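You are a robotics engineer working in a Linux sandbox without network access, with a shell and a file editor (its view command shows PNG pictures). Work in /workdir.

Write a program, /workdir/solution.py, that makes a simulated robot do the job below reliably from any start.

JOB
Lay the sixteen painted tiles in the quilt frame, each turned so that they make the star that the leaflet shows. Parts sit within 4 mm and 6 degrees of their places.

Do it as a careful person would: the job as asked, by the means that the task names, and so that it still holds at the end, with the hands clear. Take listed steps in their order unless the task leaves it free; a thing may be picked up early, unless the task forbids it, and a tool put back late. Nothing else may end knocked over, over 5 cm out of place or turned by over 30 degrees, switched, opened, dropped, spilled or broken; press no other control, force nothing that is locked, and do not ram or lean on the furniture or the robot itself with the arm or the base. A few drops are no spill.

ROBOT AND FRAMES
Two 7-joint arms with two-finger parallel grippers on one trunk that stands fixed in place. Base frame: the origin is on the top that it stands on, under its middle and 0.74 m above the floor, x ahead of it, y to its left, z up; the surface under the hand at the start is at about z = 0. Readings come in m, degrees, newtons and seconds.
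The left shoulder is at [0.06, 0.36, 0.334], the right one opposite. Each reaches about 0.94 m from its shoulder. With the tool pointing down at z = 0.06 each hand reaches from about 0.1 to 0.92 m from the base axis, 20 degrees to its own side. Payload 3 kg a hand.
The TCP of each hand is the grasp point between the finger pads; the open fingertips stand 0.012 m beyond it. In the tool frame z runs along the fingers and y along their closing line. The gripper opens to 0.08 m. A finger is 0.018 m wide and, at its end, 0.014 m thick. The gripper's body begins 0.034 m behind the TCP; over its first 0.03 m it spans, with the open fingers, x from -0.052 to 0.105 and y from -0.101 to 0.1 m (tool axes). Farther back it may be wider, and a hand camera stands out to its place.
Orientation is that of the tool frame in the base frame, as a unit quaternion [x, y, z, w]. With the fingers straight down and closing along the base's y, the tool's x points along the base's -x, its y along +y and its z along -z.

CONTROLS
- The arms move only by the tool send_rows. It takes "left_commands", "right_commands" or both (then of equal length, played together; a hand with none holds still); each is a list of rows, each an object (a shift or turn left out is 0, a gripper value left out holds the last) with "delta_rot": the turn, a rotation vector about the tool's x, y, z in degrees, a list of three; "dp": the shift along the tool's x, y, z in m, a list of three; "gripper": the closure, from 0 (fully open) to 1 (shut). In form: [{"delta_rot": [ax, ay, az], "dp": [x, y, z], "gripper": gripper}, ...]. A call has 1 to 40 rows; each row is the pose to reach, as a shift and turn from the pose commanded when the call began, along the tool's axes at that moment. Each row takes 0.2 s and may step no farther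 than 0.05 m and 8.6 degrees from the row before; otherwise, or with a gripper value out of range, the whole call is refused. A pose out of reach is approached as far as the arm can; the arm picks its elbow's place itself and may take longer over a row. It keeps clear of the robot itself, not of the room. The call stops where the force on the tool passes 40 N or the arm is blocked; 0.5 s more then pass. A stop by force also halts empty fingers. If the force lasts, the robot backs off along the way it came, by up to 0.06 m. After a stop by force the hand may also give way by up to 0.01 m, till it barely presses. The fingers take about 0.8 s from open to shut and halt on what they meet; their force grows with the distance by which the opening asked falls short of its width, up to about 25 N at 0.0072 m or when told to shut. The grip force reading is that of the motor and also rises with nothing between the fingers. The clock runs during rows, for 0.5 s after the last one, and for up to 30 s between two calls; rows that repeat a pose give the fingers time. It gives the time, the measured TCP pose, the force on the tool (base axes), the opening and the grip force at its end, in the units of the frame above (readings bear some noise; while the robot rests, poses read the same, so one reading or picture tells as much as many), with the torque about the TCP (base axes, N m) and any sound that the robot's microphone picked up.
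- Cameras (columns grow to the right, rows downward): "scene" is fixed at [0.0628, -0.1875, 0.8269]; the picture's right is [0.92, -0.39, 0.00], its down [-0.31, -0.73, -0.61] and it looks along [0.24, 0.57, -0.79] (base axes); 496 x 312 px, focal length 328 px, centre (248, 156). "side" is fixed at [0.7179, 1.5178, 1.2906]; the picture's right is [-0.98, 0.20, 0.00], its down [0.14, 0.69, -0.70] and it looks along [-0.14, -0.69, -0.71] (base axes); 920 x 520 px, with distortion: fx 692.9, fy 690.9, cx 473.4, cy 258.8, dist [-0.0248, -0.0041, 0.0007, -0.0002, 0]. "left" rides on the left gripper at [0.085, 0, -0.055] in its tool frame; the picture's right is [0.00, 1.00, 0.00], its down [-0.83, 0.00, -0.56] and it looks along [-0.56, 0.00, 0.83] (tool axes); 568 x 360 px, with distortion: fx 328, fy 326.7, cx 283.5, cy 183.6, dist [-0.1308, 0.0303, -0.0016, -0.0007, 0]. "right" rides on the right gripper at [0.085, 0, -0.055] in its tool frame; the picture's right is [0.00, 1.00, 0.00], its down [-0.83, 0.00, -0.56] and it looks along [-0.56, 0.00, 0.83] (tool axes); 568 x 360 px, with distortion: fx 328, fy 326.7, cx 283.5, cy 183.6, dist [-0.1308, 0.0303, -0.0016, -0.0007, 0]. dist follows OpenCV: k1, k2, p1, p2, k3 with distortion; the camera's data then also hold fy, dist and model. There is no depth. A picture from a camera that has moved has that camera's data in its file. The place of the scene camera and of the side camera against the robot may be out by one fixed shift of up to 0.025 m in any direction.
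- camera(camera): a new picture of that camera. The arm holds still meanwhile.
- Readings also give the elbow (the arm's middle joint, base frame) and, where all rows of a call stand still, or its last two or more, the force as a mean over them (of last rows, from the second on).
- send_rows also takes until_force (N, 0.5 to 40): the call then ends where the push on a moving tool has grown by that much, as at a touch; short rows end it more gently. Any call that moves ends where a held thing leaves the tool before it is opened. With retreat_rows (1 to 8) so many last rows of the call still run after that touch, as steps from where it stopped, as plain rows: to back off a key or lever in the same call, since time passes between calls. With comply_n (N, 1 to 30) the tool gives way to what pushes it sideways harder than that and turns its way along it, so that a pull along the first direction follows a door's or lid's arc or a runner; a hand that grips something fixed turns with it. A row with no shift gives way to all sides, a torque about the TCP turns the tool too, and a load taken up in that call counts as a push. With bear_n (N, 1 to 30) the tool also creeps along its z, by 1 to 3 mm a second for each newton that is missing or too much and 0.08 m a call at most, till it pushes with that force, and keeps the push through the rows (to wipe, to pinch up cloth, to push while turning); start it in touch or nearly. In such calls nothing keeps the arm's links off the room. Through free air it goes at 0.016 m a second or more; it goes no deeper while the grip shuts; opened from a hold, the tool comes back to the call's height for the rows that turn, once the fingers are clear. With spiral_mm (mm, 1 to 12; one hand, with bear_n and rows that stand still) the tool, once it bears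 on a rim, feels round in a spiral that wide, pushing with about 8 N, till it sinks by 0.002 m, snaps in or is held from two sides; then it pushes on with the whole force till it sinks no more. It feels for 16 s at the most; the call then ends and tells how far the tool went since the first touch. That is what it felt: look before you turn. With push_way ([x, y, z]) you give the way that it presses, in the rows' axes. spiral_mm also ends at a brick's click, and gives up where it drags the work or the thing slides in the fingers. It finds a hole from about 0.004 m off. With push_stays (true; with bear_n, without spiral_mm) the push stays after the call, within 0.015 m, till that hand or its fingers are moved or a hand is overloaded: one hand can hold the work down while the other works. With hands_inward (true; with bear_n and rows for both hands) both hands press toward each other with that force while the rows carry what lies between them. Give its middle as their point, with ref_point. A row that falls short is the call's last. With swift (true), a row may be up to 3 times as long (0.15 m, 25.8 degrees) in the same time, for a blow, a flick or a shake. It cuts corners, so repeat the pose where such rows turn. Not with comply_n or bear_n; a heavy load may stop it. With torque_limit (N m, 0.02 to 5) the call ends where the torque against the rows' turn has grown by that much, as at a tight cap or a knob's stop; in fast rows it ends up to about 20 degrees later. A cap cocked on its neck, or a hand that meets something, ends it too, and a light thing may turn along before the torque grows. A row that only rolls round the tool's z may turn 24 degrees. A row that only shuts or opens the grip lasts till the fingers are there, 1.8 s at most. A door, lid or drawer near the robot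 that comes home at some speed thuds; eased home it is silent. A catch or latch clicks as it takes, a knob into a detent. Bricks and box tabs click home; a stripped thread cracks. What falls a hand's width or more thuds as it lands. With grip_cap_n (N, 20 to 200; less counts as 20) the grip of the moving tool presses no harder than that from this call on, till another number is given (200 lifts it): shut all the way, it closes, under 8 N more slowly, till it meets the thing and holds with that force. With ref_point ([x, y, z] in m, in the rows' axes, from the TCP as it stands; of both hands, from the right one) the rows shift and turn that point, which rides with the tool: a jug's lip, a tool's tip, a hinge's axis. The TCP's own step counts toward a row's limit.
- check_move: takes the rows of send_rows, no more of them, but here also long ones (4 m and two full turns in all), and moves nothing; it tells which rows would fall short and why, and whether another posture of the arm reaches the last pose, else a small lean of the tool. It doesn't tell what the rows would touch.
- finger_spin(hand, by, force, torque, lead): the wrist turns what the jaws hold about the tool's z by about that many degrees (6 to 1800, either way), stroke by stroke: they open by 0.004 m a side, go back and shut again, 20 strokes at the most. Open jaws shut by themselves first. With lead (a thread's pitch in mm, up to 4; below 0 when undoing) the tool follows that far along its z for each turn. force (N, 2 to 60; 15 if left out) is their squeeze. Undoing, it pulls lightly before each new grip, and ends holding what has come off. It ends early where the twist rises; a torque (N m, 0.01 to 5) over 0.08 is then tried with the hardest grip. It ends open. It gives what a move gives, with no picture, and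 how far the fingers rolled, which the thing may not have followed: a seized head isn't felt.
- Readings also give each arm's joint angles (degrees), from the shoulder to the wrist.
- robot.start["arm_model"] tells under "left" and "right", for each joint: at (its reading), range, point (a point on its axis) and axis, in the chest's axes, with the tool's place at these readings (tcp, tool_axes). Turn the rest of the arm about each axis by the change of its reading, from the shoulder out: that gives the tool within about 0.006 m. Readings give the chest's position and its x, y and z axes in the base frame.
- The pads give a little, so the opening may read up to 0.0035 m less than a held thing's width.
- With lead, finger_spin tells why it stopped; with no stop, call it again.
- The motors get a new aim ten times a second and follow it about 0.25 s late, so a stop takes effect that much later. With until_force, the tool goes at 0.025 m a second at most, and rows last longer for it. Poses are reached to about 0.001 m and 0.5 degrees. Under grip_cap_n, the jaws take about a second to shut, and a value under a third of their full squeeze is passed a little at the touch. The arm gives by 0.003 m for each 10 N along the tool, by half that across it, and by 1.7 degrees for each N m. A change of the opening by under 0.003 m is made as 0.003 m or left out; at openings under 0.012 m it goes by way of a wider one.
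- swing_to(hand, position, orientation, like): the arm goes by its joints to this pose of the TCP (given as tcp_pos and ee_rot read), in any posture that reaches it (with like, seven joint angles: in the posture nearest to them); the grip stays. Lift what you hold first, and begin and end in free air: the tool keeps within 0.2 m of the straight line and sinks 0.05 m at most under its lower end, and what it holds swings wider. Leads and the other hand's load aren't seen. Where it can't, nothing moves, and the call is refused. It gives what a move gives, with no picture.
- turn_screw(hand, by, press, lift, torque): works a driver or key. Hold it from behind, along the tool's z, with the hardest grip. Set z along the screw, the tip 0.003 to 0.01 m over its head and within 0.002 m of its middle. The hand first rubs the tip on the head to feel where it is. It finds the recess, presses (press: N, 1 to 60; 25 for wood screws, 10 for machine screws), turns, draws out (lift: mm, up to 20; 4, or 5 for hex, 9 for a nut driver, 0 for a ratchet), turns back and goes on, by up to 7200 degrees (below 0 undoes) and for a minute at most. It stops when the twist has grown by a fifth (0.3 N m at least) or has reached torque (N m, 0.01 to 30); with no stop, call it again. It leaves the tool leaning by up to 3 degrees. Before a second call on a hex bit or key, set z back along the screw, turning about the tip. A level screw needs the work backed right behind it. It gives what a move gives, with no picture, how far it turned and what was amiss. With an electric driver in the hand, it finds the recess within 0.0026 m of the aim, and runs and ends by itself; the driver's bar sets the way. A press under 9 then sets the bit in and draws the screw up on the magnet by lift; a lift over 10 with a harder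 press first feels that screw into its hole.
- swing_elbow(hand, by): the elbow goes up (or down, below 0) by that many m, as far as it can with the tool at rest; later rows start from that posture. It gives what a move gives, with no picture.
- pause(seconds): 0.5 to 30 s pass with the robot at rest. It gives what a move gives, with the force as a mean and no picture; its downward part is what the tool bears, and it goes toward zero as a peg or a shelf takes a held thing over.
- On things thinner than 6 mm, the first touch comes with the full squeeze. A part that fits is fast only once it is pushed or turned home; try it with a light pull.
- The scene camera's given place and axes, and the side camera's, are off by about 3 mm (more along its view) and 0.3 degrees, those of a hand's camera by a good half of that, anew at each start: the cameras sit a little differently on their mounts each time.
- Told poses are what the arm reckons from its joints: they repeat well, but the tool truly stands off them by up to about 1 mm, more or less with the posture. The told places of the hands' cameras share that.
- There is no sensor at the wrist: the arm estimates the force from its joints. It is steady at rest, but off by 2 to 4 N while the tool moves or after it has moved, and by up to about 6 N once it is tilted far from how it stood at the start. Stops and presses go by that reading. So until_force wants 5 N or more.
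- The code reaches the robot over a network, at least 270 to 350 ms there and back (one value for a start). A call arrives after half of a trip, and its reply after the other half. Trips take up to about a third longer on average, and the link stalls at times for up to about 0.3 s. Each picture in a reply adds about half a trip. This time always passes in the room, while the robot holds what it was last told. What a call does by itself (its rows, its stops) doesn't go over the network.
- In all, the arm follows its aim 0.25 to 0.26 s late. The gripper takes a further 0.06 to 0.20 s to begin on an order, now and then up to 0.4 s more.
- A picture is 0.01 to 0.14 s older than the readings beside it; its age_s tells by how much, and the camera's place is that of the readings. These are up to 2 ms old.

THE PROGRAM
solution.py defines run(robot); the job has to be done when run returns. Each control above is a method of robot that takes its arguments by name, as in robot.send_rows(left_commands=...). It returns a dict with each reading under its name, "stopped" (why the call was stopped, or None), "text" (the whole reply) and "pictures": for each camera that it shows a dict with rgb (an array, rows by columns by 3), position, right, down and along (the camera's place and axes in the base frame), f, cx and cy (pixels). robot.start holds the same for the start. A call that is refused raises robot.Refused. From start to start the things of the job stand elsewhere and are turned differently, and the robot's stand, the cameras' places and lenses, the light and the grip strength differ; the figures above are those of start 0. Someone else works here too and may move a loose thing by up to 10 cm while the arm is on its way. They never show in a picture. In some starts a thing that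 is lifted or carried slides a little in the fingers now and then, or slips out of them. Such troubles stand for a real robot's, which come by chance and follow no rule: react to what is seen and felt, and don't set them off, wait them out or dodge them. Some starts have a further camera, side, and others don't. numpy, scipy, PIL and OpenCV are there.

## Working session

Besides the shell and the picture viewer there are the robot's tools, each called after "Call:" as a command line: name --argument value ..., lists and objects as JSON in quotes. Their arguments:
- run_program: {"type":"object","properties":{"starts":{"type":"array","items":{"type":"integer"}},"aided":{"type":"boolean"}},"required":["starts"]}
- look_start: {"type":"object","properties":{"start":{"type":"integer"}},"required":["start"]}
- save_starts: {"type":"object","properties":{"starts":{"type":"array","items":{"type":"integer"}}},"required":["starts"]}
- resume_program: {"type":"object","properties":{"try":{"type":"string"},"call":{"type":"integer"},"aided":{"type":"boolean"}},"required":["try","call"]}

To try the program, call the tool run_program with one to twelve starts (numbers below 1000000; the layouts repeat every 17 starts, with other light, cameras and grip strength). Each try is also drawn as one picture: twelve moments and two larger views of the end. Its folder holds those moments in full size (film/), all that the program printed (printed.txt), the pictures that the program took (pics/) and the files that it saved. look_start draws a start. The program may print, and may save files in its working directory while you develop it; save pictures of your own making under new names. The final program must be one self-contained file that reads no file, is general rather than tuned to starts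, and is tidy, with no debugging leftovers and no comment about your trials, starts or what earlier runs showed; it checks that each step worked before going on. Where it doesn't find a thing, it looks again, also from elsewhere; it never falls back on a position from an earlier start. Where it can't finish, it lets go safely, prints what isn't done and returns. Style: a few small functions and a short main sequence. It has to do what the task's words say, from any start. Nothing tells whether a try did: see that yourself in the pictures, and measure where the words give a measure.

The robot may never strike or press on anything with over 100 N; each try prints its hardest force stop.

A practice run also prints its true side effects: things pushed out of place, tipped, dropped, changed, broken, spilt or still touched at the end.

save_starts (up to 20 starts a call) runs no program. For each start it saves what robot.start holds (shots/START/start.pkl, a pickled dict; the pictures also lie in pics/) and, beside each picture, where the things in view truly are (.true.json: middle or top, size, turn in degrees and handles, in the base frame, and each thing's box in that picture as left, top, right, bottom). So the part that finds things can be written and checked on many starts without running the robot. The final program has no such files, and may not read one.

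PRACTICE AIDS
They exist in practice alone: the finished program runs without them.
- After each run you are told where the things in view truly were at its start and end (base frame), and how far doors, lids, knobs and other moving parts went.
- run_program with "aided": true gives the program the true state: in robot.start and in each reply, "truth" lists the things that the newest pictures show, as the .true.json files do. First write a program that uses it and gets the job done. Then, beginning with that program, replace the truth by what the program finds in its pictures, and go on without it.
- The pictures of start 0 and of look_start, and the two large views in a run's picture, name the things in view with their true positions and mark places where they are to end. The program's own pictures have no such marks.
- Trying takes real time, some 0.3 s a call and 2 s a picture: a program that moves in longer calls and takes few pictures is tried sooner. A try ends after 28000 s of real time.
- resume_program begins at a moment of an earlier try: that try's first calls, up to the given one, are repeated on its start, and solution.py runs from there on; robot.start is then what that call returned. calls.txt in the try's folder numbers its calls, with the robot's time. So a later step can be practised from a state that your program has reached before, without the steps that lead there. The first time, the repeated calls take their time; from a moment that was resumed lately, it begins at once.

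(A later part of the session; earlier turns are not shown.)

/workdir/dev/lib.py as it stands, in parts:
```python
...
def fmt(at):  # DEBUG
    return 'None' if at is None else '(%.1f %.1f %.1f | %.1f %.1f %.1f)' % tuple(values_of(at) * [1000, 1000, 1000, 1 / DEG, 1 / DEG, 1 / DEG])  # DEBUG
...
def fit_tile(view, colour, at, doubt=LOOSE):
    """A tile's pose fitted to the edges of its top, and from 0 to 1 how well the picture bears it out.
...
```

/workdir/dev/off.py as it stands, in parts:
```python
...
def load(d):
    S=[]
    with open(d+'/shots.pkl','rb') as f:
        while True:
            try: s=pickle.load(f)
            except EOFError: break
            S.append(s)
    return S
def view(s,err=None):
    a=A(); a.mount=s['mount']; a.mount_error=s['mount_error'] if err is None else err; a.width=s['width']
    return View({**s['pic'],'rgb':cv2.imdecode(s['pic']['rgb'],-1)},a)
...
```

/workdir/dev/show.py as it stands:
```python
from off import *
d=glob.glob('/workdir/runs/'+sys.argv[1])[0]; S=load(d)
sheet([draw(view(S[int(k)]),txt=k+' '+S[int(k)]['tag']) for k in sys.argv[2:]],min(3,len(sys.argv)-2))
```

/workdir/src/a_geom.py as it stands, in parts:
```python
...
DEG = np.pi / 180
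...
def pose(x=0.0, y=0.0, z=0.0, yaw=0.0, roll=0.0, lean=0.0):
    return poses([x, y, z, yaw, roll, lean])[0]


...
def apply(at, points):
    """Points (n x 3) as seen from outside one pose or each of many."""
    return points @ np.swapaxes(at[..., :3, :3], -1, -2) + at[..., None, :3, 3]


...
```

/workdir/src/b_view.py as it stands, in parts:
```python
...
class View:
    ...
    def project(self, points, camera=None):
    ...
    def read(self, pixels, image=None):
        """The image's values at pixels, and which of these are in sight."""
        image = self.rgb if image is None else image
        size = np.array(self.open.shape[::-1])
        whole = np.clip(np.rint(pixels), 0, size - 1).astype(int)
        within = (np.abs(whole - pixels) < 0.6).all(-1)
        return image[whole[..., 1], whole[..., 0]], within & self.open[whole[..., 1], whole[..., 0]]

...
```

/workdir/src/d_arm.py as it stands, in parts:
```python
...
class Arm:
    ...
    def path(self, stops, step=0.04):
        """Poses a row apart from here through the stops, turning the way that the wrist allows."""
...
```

View /workdir/tmp/a.png

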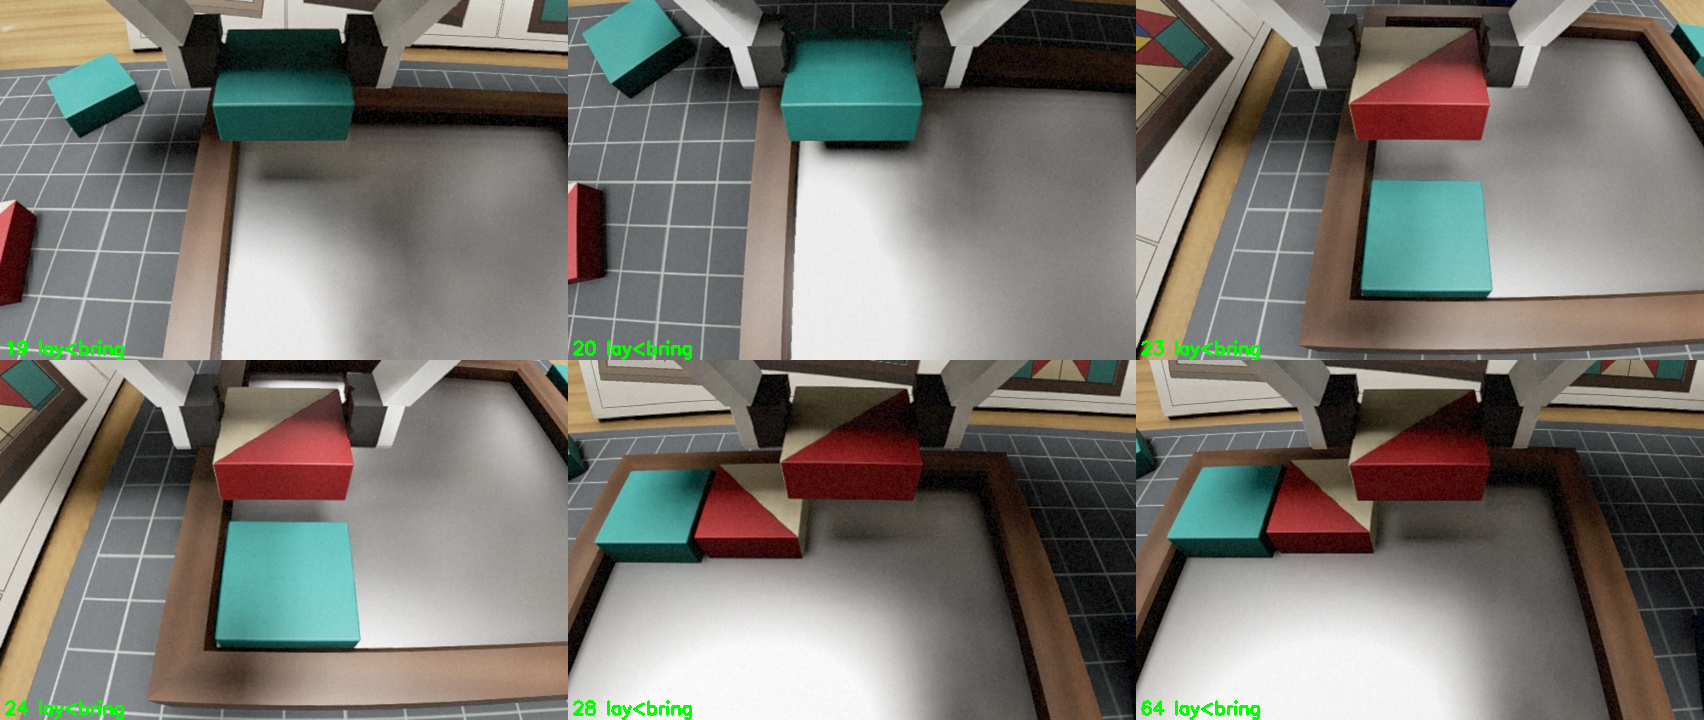

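```bash
cd /workdir; L=runs/006_start0/log.txt; grep -n 'right' $L | grep -v '^.*go right.*err' | cut -c1-230 | head -24; cat > tmp/u.py <<'E'
import sys; sys.path.insert(0,'dev')
from off import *
S=load('runs/006_start0')
for k in (30,31):
    v=view(S[k]); at,s=fit_tile(v,'red',pose(.329,.139,.024,135*DEG)); print(fmt(at),s,fit_tile.info, v.read(v.project(apply(at,np.array([[.01,.01,0],[-.01,-.01,0],[-.03,-.03,-.016]]))))[0])
E
python3 tmp/u.py; python3 dev/show.py '006*' 30 31 33
```

```text
678:TROUBLE the right hand cannot get at a teal tile
(329.1 138.1 24.2 | 135.0 0.1 0.3) 0.40576010942459106 (np.float32(0.4057601), np.float64(1.0)) [[0.5917 0.1176 0.125 ]
 [0.415  0.3708 0.2735]
 [0.0891 0.0947 0.0924]]
(329.0 138.2 24.2 | 135.0 0.2 0.2) 0.3465033173561096 (np.float32(0.34650332), np.float64(1.0)) [[0.6094 0.1278 0.1335]
 [0.4257 0.3757 0.2704]
 [0.0721 0.087  0.0875]]
```

View /workdir/tmp/a.png

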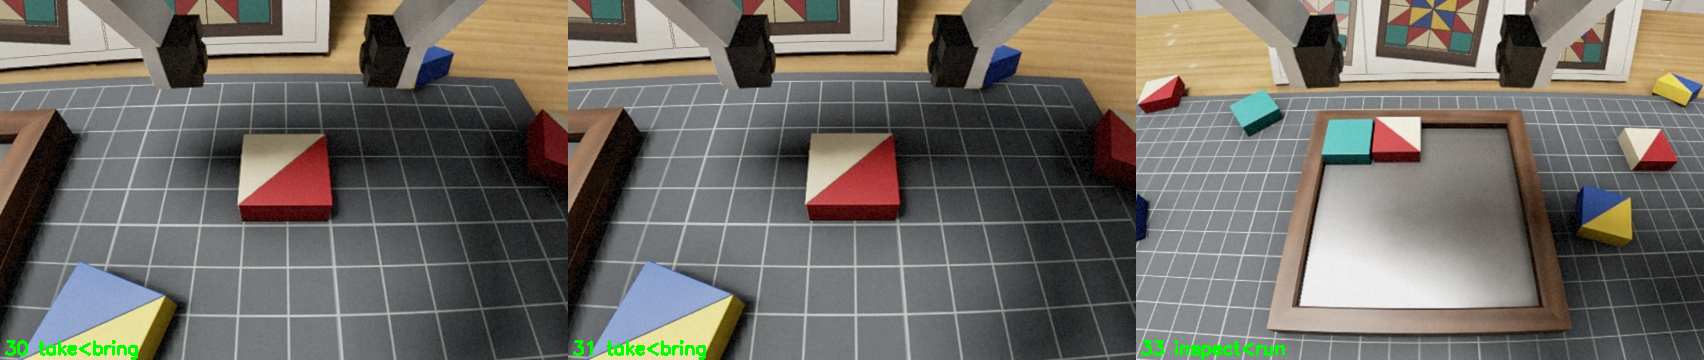

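```bash
cd /workdir; ls; wc -l src/*.py; cat dev/mk.sh; nproc; free -g
```

```text
dev
pics
runs
shots
solution.py
src
start0
tmp
  104 src/a_geom.py
  184 src/b_view.py
  131 src/c_tiles.py
   99 src/d_arm.py
   14 src/dbg.py
  116 src/e_bench.py
  311 src/f_job.py
  959 total
cd /workdir; cat src/a_geom.py src/dbg.py src/b_view.py src/c_tiles.py src/d_arm.py $(ls src/e_*.py src/f_*.py 2>/dev/null) > dev/lib.py
2
               total        used        free      shared  buff/cache   available
Mem:               3           0           3           0           0           3
Swap:              0           0           0
```

```bash
cd /workdir; cat src/a_geom.py src/dbg.py src/b_view.py
```

```text
"""Lay sixteen painted tiles in the quilt frame, row by row, so that they make the leaflet's star.

Poses are 4 x 4 matrices in the base frame, with z up when the thing lies level.
  tile:    origin in the middle of its top; its dark colour fills the (+x, +y) corner
  frame:   origin in the middle of its rim's top; x points to the leaflet
  leaflet: origin in the middle of its foot; x points away from the reader
  hand:    origin at the TCP; z points up the fingers, which close along y; the camera looks along +x
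"""
from copy import copy
from dataclasses import dataclass
from itertools import islice, product

import cv2
import numpy as np
from scipy.optimize import least_squares
from scipy.spatial.transform import Rotation

DEG = np.pi / 180
SIDE, THICK, PITCH = 0.040, 0.016, 0.0407
MAT, FLOOR, RIM, RIM_IN, RIM_OUT = 0.008, 0.020, 0.030, 0.082, 0.097
LAID = FLOOR + THICK
SHEET_HALF, SHEET_LONG, SHEET_SLOPE = 0.214, 0.305, 60 * DEG
TIP, OPEN, AJAR = 0.012, 0.052, 0.0445
SHALLOW, DEEP = 0.0055, 0.009
CARRY, HIGH, TOUCH = 0.078, 0.35, 7
HUES = {"red": (-3, 11), "blue": (222, 18), "teal": (174, 20)}
LOOSE = np.array([0.005, 0.005, 0.005, 8 * DEG, 8 * DEG, 8 * DEG])
SURE = 0.35

# The leaflet's star, from its far left corner on: each tile's colour and its quarter turns in the frame.
STAR = [("teal", 0), ("red", 1), ("red", 2), ("teal", 0),
        ("red", 3), ("blue", 1), ("blue", 0), ("red", 0),
        ("red", 2), ("blue", 2), ("blue", 3), ("red", 1),
        ("teal", 0), ("red", 0), ("red", 3), ("teal", 0)]


class Trouble(Exception):
    """A step did not work."""


class OutOfReach(Trouble):
    """An arm has no clear grip on a tile."""


# ---------------------------------------------------------------- poses

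def poses(values):
    """Poses from rows of x, y, z, yaw and the two parts of the tilt."""
    values = np.atleast_2d(values)
    tilt = Rotation.from_rotvec(np.c_[values[:, 4:], np.zeros(len(values))])
    result = np.tile(np.eye(4), (len(values), 1, 1))
    result[:, :3, :3] = (tilt * Rotation.from_rotvec(values[:, 3:4] * [0, 0, 1])).as_matrix()
    result[:, :3, 3] = values[:, :3]
    return result


def pose(x=0.0, y=0.0, z=0.0, yaw=0.0, roll=0.0, lean=0.0):
    return poses([x, y, z, yaw, roll, lean])[0]


def values_of(at):
    axis = np.cross([0, 0, 1], at[:3, 2])
    tilt = axis / max(np.linalg.norm(axis), 1e-9) * tilt_of(at)
    level = Rotation.from_rotvec(-tilt).apply(at[:3, 0])
    return np.r_[at[:3, 3], np.arctan2(level[1], level[0]), tilt[:2]]


def from_axes(position, axes):
    at = np.eye(4)
    at[:3, :3], at[:3, 3] = Rotation.from_matrix(np.transpose(axes)).as_matrix(), position
    return at


def tilt_of(at):
    return np.arccos(np.clip(at[2, 2], -1, 1))


def apply(at, points):
    """Points (n x 3) as seen from outside one pose or each of many."""
    return points @ np.swapaxes(at[..., :3, :3], -1, -2) + at[..., None, :3, 3]


def relative(origin, at):
    return np.linalg.inv(origin) @ at


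def apart(a, b):
    return np.linalg.norm(a[:2, 3] - b[:2, 3])


def wrap(angle, period=2 * np.pi):
    return (angle + period / 2) % period - period / 2


def grid(*axes):
    return np.stack(np.meshgrid(*axes, indexing="ij"), -1).reshape(-1, len(axes)).astype(float)


def outline(half, count):
    """Points along the sides of a square, and the outward direction at each."""
    outward = np.repeat([[1.0, 0, 0], [0, 1, 0], [-1, 0, 0], [0, -1, 0]], count, axis=0)
    along = np.tile(np.linspace(-half, half, count + 2)[1:-1], 4)
    return half * outward + along[:, None] * np.cross([0, 0, 1], outward), outward

import pickle, sys, time  # DEBUG
np.set_printoptions(suppress=True, linewidth=250, precision=4)  # DEBUG
_F = []; _SHOTS = []  # DEBUG
def log(*a):  # DEBUG
    if not _F: _F.append(open('log.txt', 'w'))  # DEBUG
    print(*a, file=_F[0], flush=True)  # DEBUG
def fmt(at):  # DEBUG
    return 'None' if at is None else '(%.1f %.1f %.1f | %.1f %.1f %.1f)' % tuple(values_of(at) * [1000, 1000, 1000, 1 / DEG, 1 / DEG, 1 / DEG])  # DEBUG
def record(arm):  # DEBUG
    r = arm.robot.camera(camera=arm.name); p = r["pictures"][arm.name]  # DEBUG
    tag = sys._getframe(2).f_code.co_name + '<' + sys._getframe(3).f_code.co_name  # DEBUG
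    _SHOTS.append(1); log('  look', len(_SHOTS) - 1, tag)  # DEBUG
    with open('shots.pkl', 'ab') as f: pickle.dump(dict(pic={**p, 'rgb': cv2.imencode('.png', p['rgb'])[1]}, name=arm.name, mount=arm.mount, mount_error=arm.mount_error, width=arm.width, truth=r.get('truth'), tag=tag), f)  # DEBUG
    return View(p, arm)  # DEBUG

# ---------------------------------------------------------------- seeing

class View:
    """A hand camera's picture, with the part that the fingers hide left out."""

    def __init__(self, picture, arm):
        self.picture, self.layers = picture, {}
        self.told = from_axes(picture["position"], [picture[k] for k in ("right", "down", "along")])
        self.camera = self.told @ arm.mount_error
        self.hand = self.told @ np.linalg.inv(arm.mount)
        self.rgb = cv2.GaussianBlur(np.float32(picture["rgb"]) / 255, (0, 0), 0.7)
        self.open = np.ones(self.rgb.shape[:2], bool)
        for finger in fingers(arm.width):
            for part in (finger[finger[:, 2] < 0.012], finger[finger[:, 2] > 0.005]):
                self.open &= ~self.cover(apply(self.hand, part), 5)

    def project(self, points, camera=None):
        camera, p = self.camera if camera is None else camera, self.picture
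        local = (points - camera[:3, 3]) @ camera[:3, :3]
        x, y = (np.clip(local[..., k] / np.maximum(local[..., 2], 1e-3), -3, 3) for k in (0, 1))
        k1, k2, p1, p2, k3 = p.get("dist", np.zeros(5))
        r = np.minimum(x * x + y * y, 2)
        bend = 1 + r * (k1 + r * (k2 + r * k3)) + 2 * (p1 * y + p2 * x)
        return np.stack([p["cx"] + p["f"] * (x * bend + p2 * r),
                         p["cy"] + p.get("fy", p["f"]) * (y * bend + p1 * r)], -1)

    def locate(self, pixel, z):
        """The point at height z that shows at a pixel."""
        p = self.picture
        lens = np.array([[p["f"], 0, p["cx"]], [0, p.get("fy", p["f"]), p["cy"]], [0, 0, 1]])
        x, y = cv2.undistortPoints(np.float64([[pixel]]), lens, np.float64(p.get("dist", np.zeros(5))))[0, 0]
        ray = self.camera[:3, :3] @ [x, y, 1]
        return self.camera[:3, 3] + ray * (z - self.camera[2, 3]) / min(ray[2], -1e-3)

    def read(self, pixels, image=None):
        """The image's values at pixels, and which of these are in sight."""
        image = self.rgb if image is None else image
        size = np.array(self.open.shape[::-1])
        whole = np.clip(np.rint(pixels), 0, size - 1).astype(int)
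        within = (np.abs(whole - pixels) < 0.6).all(-1)
        return image[whole[..., 1], whole[..., 0]], within & self.open[whole[..., 1], whole[..., 0]]

    def cover(self, points, margin):
        """The pixels that a convex body hides."""
        mask = np.zeros(self.open.shape, np.uint8)
        hull = cv2.convexHull(np.int32(np.rint(self.project(points))))
        cv2.fillConvexPoly(mask, hull, 1)
        cv2.polylines(mask, [hull], True, 1, 2 * margin + 1)
        return mask > 0

    def pixel_size(self, at):
        return np.linalg.norm(at[:3, 3] - self.camera[:3, 3]) / self.picture["f"]

    def likeness(self, hue, width, least_saturation=0.3):
        """For each pixel, from 0 to 1, how well it has a hue."""
        h, s, v = cv2.split(cv2.cvtColor(cv2.GaussianBlur(self.rgb, (0, 0), 0.7), cv2.COLOR_RGB2HSV))
        return (ramp(width - np.abs(wrap(h - hue, 360)), 6) * ramp(s - least_saturation, 0.15)
                * ramp(s * v - 0.04, 0.03))

    def paints(self, colour):
        """For each pixel its log colour and its likeness to a tile's dark half, light half and shaded side."""
        if colour not in self.layers:
            dark, brightest = self.likeness(*HUES[colour]), self.rgb.max(2)
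            light = {"teal": dark, "blue": self.likeness(54, 16, 0.2),
                     "red": ramp(self.rgb.min(2) / (brightest + 0.01) - 0.55, 0.15)}[colour]
            shaded = np.maximum(dark, 0.8 * ramp(0.14 - brightest, 0.08))
            self.layers[colour] = np.dstack([np.log(self.rgb + 0.08), dark, light, shaded])
        return self.layers[colour]


def ramp(value, width):
    return np.clip(0.5 + value / width, 0, 1)


def best_pose(score, seeds, spread, rounds=7):
    """The pose that scores best, and its score, by a random search that narrows round the best seeds."""
    chance, values = np.random.default_rng(0), np.atleast_2d(seeds)
    for k in range(rounds + 1):
        marks = np.concatenate([score(poses(part)) for part in np.array_split(values, len(values) // 4000 + 1)])
        best = values[np.argsort(-marks)[:12]]
        brood = np.repeat(best, 300 // len(best), axis=0)
        values = np.vstack([best, brood + chance.normal(size=brood.shape) * spread * 0.7 ** k])
    return poses(best[0])[0], marks.max()


def find_edges(view, at, marks, length, reach, departure):
    """Across each mark of an outline, find where the picture's colour departs from that on the inside.

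    Gives the marks that were found, their pixels and the picture's direction across the edge."""
    points, outward = marks
    middle = view.project(apply(at, points))
    along = view.project(apply(at, points + np.cross([0, 0, 1], outward) * length / 2)) - middle
    across = along[:, ::-1] * [1, -1] / np.maximum(np.linalg.norm(along, axis=1, keepdims=True), 1e-6)
    span = ((view.project(apply(at, points + outward * reach)) - middle) * across).sum(1)
    offsets = np.copysign(np.abs(span) + 2.5, span)[:, None] * np.linspace(-1, 1, 41)
    pixels = (middle[:, None, None] + offsets[:, :, None, None] * across[:, None, None]
              + np.linspace(-1, 1, 15)[:, None] * along[:, None, None])
    colours = cv2.remap(view.rgb, np.float32(pixels.reshape(-1, 15, 2)), None, cv2.INTER_LINEAR)
    levels = departure(colours.reshape(len(points), 41, 15, 3).mean(2))
    slope = np.gradient(levels, axis=1)
    peak = offsets[np.arange(len(points)), slope.argmax(1)]
    near = np.abs(offsets - peak[:, None]) < 2.5
    weight = np.maximum(slope - 0.4 * slope.max(1, keepdims=True), 0) * near + 1e-12
    shift = (weight * offsets).sum(1) / weight.sum(1)
    good = view.read(pixels)[1].all((1, 2)) & ((slope * near).sum(1) > 0.03) & (np.abs(peak) < np.abs(span) + 1.5)
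    return points[good], (middle + shift[:, None] * across)[good], across[good]


def misfit(view, at, edges, camera=None):
    points, pixels, across = edges
    return ((view.project(apply(at, points), camera) - pixels) * across).sum(1)


def solve(errors, count):
    """The numbers, in units of their own doubt, that bring the errors (in pixels) down; outliers count little."""
    def cost(x):
        e = errors(x) / 0.4
        return np.r_[np.sign(e) * np.sqrt(2 * np.log1p(e * e / 2)), x]
    return least_squares(cost, np.zeros(count), method="lm", diff_step=None, max_nfev=300).x


def rim_edges(view, frame, reach):
    return find_edges(view, frame, outline(RIM_OUT, 9), 0.018, reach, lambda rgb: rgb[..., 2] - rgb[..., 0])


def frame_score(view):
    """A function that tells how much poses look like a brown rim with something else within and around."""
    brown = view.likeness(20, 12, 0.22)
    points, outward = outline((RIM_IN + RIM_OUT) / 2, 7)

    def score(at):
        (rim, a), (inner, b), (outer, c) = (view.read(view.project(apply(at, points + outward * shift)), brown)
                                            for shift in (0, -0.015, 0.015))
        return (rim * (1 - inner) * (1 - outer) * (a & b & c)).mean(-1)
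    return score


def fit_frame(view, frame, reaches=(0.006, 0.003, 0.001)):
    """The frame's pose fitted to its rim's outer edge, and how many marks on each side bear it out."""
    def shifted(x):
        return frame @ pose(x[0] * 0.005, x[1] * 0.005, 0, x[2] * 3 * DEG)
    for reach in reaches:
        edges = rim_edges(view, frame, reach)
        frame = shifted(solve(lambda x: misfit(view, shifted(x), edges), 3))
    agreed = edges[0][np.abs(misfit(view, frame, edges)) < 1.5]
    return frame, (np.abs(agreed[:, :2]) > RIM_OUT - 1e-4).sum(0)


def find_frame(view, near, radius):
    """The frame's pose, turned the least from the pose near which it is sought, or None."""
    x, y, _, yaw = values_of(near)[:4]
    steps = np.arange(-radius, radius + 1e-6, 0.01)
    seeds = grid(x + steps, y + steps, [RIM], yaw + np.arange(-45, 45, 7.5) * DEG, [0], [0])
    frame, mark = best_pose(frame_score(view), seeds, [0.004, 0.004, 0, 3 * DEG, 0, 0], 3)
    frame, support = fit_frame(view, frame)
    return frame if mark > 0.25 and support.min() >= 4 and support.sum() >= 12 else None


def on_sheet(points):
    """Points of the leaflet, given to the right of and up from the middle of its foot."""
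    return np.c_[points[:, 1] * np.cos(SHEET_SLOPE), -points[:, 0], points[:, 1] * np.sin(SHEET_SLOPE)]


def find_leaflet(view, frame):
    """The leaflet's pose, found by where its pictures stand on the white, or None."""
    spots = grid(np.arange(-0.204, 0.21, 0.017), np.arange(0.008, 0.24, 0.02))
    ink = np.zeros(len(spots))
    for right, up, half, shade in [(-0.020, 0.070, 0.053, 1), (0.128, 0.064, 0.053, 1), (-0.156, 0.058, 0.04, 0.5),
                                   (-0.156, 0.190, 0.04, 0.4), (-0.053, 0.195, 0.04, 0.3),
                                   (0.048, 0.195, 0.04, 0.4), (0.146, 0.193, 0.04, 0.5)]:
        ink += shade * ramp(half - np.abs(spots - [right, up]).max(1), 0.02)
    dark = -cv2.GaussianBlur(np.log(view.rgb.min(2) + 0.1), (0, 0), 4)

    def score(at):
        shown, seen = view.read(view.project(apply(at, on_sheet(spots))), dark)
        count = seen.sum(1, keepdims=True) + 1e-9
        a, b = ((v - (v * seen).sum(1, keepdims=True) / count) * seen for v in (shown, ink))
        return (a * b).sum(1) / np.sqrt((a * a).sum(1) * (b * b).sum(1) + 1e-9) * (seen.mean(1) > 0.5)
    seeds = grid(np.arange(0.1, 0.36, 0.02), np.arange(-0.24, 0.25, 0.02), [-RIM], np.arange(-30, 31, 6) * DEG, [0], [0])
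    offset, mark = best_pose(lambda at: score(frame @ at), seeds, [0.008, 0.008, 0, 3 * DEG, 0, 0], 5)
    log('leaflet', mark, fmt(offset))  # DEBUG
    return frame @ offset if mark > 0.7 else None
```

```bash
cd /workdir; cat src/c_tiles.py src/d_arm.py
```

```text
def fit_mount(views, frame):
    """The error of a camera's given place on its hand, and the frame's pose, from several views of the frame."""
    def guess(x):
        error = from_axes(x[:3] * [0.002, 0.002, 0.003], Rotation.from_rotvec(x[3:6] * 0.25 * DEG).as_matrix())
        return error, frame @ pose(x[6] * 0.01, x[7] * 0.01, 0, x[8] * 3 * DEG)

    def errors(x):
        error, at = guess(x)
        wider = np.diag([1 + x[9] * 0.002] * 2 + [1, 1])
        return np.concatenate([misfit(v, at @ wider, e, v.told @ error) for v, e in zip(views, edges)])
    edges = [rim_edges(view, fit_frame(view, frame)[0], 0.002) for view in views]
    best = solve(errors, 10)
    log('mount', best, len(errors(best)), np.percentile(np.abs(errors(best)), [50, 80]))  # DEBUG
    return guess(best) if np.percentile(np.abs(errors(best)), 80) < 1.2 else None


@dataclass(eq=False)
class Tile:
    colour: str
    at: np.ndarray
    doubt: float
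    failures: int = 0


def corners(at, margin=0.0):
    half = SIDE / 2 + margin
    return apply(at, grid([-half, half], [-half, half], [0, -THICK]))


def tile_marks(colour, count):
    """Marks along the edges of a tile's top and along the line between its two colours."""
    points, outward = outline(SIDE / 2, count)
    if colour == "teal":
        return points, outward
    diagonal = np.outer(np.linspace(-0.3, 0.3, count) * SIDE, [1, -1, 0])
    return np.vstack([points, diagonal]), np.vstack([outward, np.tile([-0.7071, -0.7071, 0], (count, 1))])


def tile_score(view, colour, near):
    """A function that tells, from 0 to 1, how much poses look like a tile of that colour."""
    image, inset = view.paints(colour), max(0.0015, 1.7 * view.pixel_size(near))
    points, outward = tile_marks(colour, 6)
    field = grid(*[np.linspace(-0.012, 0.012, 3)] * 2, [0])
    inside = np.vstack([points - outward * inset, field[np.abs(field.sum(1)) > 0.001]])
    is_dark = inside.sum(1) > 0
    rim, way = outline(SIDE / 2, 4)
    rim, way = (part[(rim.sum(1) > 0) | (colour == "teal")] for part in (rim, way))

    def read(at, spots):
        return view.read(view.project(apply(at, spots)), image)

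    def top(at):
        (inner, seen), (outer, seen_outer) = read(at, inside), read(at, points + outward * inset)
        own = np.where(is_dark[:, None], *(np.median(inner[:, k, :3], 1, keepdims=True) for k in (is_dark, ~is_dark)))
        paint = np.where(is_dark, inner[..., 3], inner[..., 4]) / (1 + ((inner[..., :3] - own) ** 2).sum(2))
        step = np.linalg.norm(inner[:, :len(points), :3] - outer[..., :3], axis=2)
        paint[:, :len(points)] *= np.where(seen_outer, step / (step + 0.15), 0.6)
        paint = np.where(seen, paint, 0.4)
        lighter = own[:, ~is_dark][:, 0].max(1) - own[:, is_dark][:, 0].max(1)
        plausible = 1 if colour == "teal" else 0.3 + 0.7 * ramp(lighter + 0.25, 0.3)
        return np.sqrt(paint[:, is_dark].mean(1) * paint[:, ~is_dark].mean(1)) * plausible

    def flanks(at):
        eye = np.einsum("nij,ni->nj", at[:, :3, :3], view.camera[:3, 3] - at[:, :3, 3])
        facing = eye @ way.T > SIDE / 2
        drop = facing[..., None] * np.array([0, 0, -THICK])
        side, seen = read(at, rim + drop * 0.6)
        faults = (1 - side[..., 5]) * seen * facing
        for margin in (inset, inset + 0.004):
            beyond, seen = read(at, rim + drop + way * margin)
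            faults = faults + beyond[..., 3] * seen
        return np.exp(-0.5 * faults.mean(1)) * (eye[:, 2] > 0.2 * np.linalg.norm(eye, axis=1))
    return lambda at: top(at) * flanks(at)


def fit_tile(view, colour, at, doubt=LOOSE):
    """A tile's pose fitted to the edges of its top, and from 0 to 1 how well the picture bears it out.

    doubt tells how far off the given pose may be, in the tile's own x, y, z, yaw, roll and lean."""
    marks, fitted = tile_marks(colour, 6), at
    for reach in (0.0025, 0.0015, 0.0007):
        edges = find_edges(view, fitted, marks, 0.005, reach,
                           lambda rgb: np.linalg.norm(rgb - rgb[:, :5].mean(1, keepdims=True), axis=2))
        fitted = at @ pose(*solve(lambda x: misfit(view, at @ pose(*x * doubt), edges), 6) * doubt)
    agreed = (np.abs(misfit(view, fitted, edges)) < 1).sum()
    in_sight = view.read(view.project(apply(fitted, marks[0])))[1].sum()
    fit_tile.info = tile_score(view, colour, at)(fitted[None])[0], agreed / max(in_sight, 12)  # DEBUG
    return fitted, tile_score(view, colour, at)(fitted[None])[0] * np.sqrt(agreed / max(in_sight, 12))


def tile_at(view, colour, pixel, heights):
    """The pose of the tile whose dark colour shows round a pixel, and how sure it is."""
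    seeds = np.array([np.r_[view.locate(pixel, z - depth)[:2], z, yaw * DEG, 0, 0] for z in heights
                      for depth in (0, 0.004, 0.008) for yaw in range(0, 90 if colour == "teal" else 360, 10)])
    if colour != "teal":
        seeds[:, :2] = apply(poses(seeds), np.array([[-SIDE / 6, -SIDE / 6, 0]]))[:, 0, :2]
    score = tile_score(view, colour, pose(*seeds[0]))
    tilted = (seeds[:, None] + grid([0], [0], [0], [0], *[[-13 * DEG, 0, 13 * DEG]] * 2)).reshape(-1, 6)
    guesses = [best_pose(score, seeds, [0.004, 0.004, 0.001, 6 * DEG, 0, 0], 4)[0],
               best_pose(score, tilted, [0.004, 0.004, 0.002, 6 * DEG, 7 * DEG, 7 * DEG])[0]]
    return max((fit_tile(view, colour, guess) for guess in guesses), key=lambda fit: fit[1])


def find_tiles(view, hidden, frame):
    """The tiles that show outside the hidden pixels."""
    tiles = []
    for colour in HUES:
        mask = np.uint8((view.paints(colour)[..., 3] > 0.5) & view.open & ~hidden)
        for _ in range(14):
            depth = cv2.distanceTransform(np.pad(mask, 1), cv2.DIST_L2, 3)[1:-1, 1:-1]
            _, thickness, _, peak = cv2.minMaxLoc(depth)
            if thickness < 2:
                break
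            spot = pose(*view.locate(peak, MAT + THICK))
            size = view.pixel_size(spot)
            patch = cv2.circle(np.zeros_like(mask), peak, int(0.03 / min(size, 0.002)), 1, -1) & mask
            labels = cv2.connectedComponents(patch)[1]
            patch = labels == labels[peak[::-1]]
            if size < 0.0022 and 0.003 < thickness * size < 0.032:
                heights = [THICK, MAT + THICK] + [LAID, LAID + THICK] * bool(apart(spot, frame) < 0.17)
                at, sure = tile_at(view, colour, np.argwhere(patch).mean(0)[::-1], heights)
                in_sight = view.read(view.project(corners(at, 0.002)))[1]
                if sure > SURE and in_sight.mean() > 0.7:
                    tiles.append(Tile(colour, at, 8 * size if in_sight.all() and sure > 0.5 else 0.025))
                    tiles[-1].sure = sure  # DEBUG
                    patch = view.cover(corners(at), 3)
            mask[patch] = 0
            cv2.circle(mask, peak, int(thickness), 0, -1)
    return tiles


# ---------------------------------------------------------------- moving

def fingers(width):
    """Points on the two fingers, in the hand's axes."""
    levels = [(-TIP, 0.009, 0.0, 0.014), (0.0, 0.009, 0.0, 0.015), (0.009, 0.009, 0.0, 0.016), (0.036, 0.011, 0.012, 0.028)]
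    finger = np.vstack([grid(np.linspace(-half, half, 4), width / 2 + np.linspace(inner, outer, 3), [z])
                        for z, half, inner, outer in levels])
    return finger, finger * [1, -1, 1]


class Arm:
    """One arm: its latest readings, its moves and its camera."""

    def __init__(self, robot, name):
        self.robot, self.name, self.reply = robot, name, robot.start
        model, picture = robot.start["arm_model"][name], robot.start["pictures"][name]
        self.side = 1 if name == "left" else -1
        self.foot = pose(*np.add(robot.start["chest position"], model["point"][0])[:2])
        hand = from_axes(self.read("tcp_pos"), np.array(model["tool_axes"]) * [[-1], [1], [-1]])
        self.mount = relative(hand, from_axes(picture["position"], [picture[k] for k in ("right", "down", "along")]))
        self.mount_error, self.calibrated, self.shut = np.eye(4), False, False

    def read(self, what):
        return self.reply[f"{self.name}_{what}"]

    @property
    def width(self):
        return self.read("gripper_width")

    @property
    def holds(self):
        return self.shut and self.width > 0.01

    @property
    def at(self):
        return from_axes(self.read("tcp_pos"), (Rotation.from_quat(self.read("ee_rot")).as_matrix() * [-1, 1, -1]).T)

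    def twist(self, at):
        """How far the wrist's last joint is from the middle of its range at a pose."""
        x, y = at[:2, 3] - self.foot[:2, 3]
        return wrap(values_of(at)[3] - np.arctan2(y, x) + self.side * 45 * DEG)

    def path(self, stops, step=0.04):
        """Poses a row apart from here through the stops, turning the way that the wrist allows."""
        result = []
        for start, end in zip([self.at] + stops, stops):
            a, b = values_of(start), values_of(end)
            spin = self.twist(end) - self.twist(start)
            b[3] = a[3] + spin + wrap(b[3] - a[3] - spin)
            count = int(max(np.linalg.norm((b - a)[:3]) / step, np.abs(b - a)[3:].sum() / (8 * DEG))) + 1
            shares = np.ones(1) if count == 1 else np.r_[0.3, 0.7, np.ones(count - 2), 0.7, 0.3]
            result += list(poses(a + np.outer(np.cumsum(shares) / count, b - a)))
        return result

    def rows(self, path):
        rows, before, flip = [], np.zeros(3), np.array([-1, 1, -1])
        for step in relative(self.at, np.array(path)):
            turn = Rotation.from_matrix(step[:3, :3]).as_rotvec(degrees=True)
            if np.linalg.norm(turn - before) > 180:
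                turn *= 1 - 360 / np.linalg.norm(turn)
            rows.append({"dp": (step[:3, 3] * flip).tolist(), "delta_rot": (turn * flip).tolist()})
            before = turn
        return {f"{self.name}_commands": rows}

    def reaches(self, stops):
        path = self.path(stops)
        reply = self.robot.check_move(**self.rows(path[::-(len(path) // 40 + 1)][::-1]))
        if "would fall short" in reply["text"]: log('   ', reply["text"])  # DEBUG
        return f"{self.name} hand would fall short" not in reply

    def go(self, *stops, step=0.04, **options):
        """Move through the stops and come to rest; tells whether nothing stopped the arm."""
        path = self.path(list(stops), step)
        path += path[-1:] * 2
        for first in range(0, len(path), 40):
            self.reply = self.robot.send_rows(**self.rows(path[first:first + 40]), **options)
            log('  go', self.name, fmt(stops[-1]), 'err', np.round((self.at[:3,3]-stops[-1][:3,3])*1000,1), self.read('force'), self.read('joint angles'), self.width, self.reply['clock'], self.reply['stopped'] or '', [l for l in self.reply['text'].split('\n') if 'sound' in l or 'heard' in l] or '')  # DEBUG
            if self.reply["stopped"]:
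                return False
        return True

    def settle(self, goal):
        """Make up for what the arm stands off a pose that it was sent to."""
        for _ in range(3):
            if np.linalg.norm((self.at - goal)[:3, 3]) > 0.0005:
                self.go(goal)

    def grip(self, width):
        if abs(width - self.width) < 0.001:
            return
        self.reply = self.robot.send_rows(**{f"{self.name}_commands": [{"gripper": 1 - width / 0.08}]})
        self.shut = width == 0
        log('  grip', self.name, width, self.width, self.read('force'))  # DEBUG

    def look(self):
        return record(self)  # DEBUG
        return View(self.robot.camera(camera=self.name)["pictures"][self.name], self)
```

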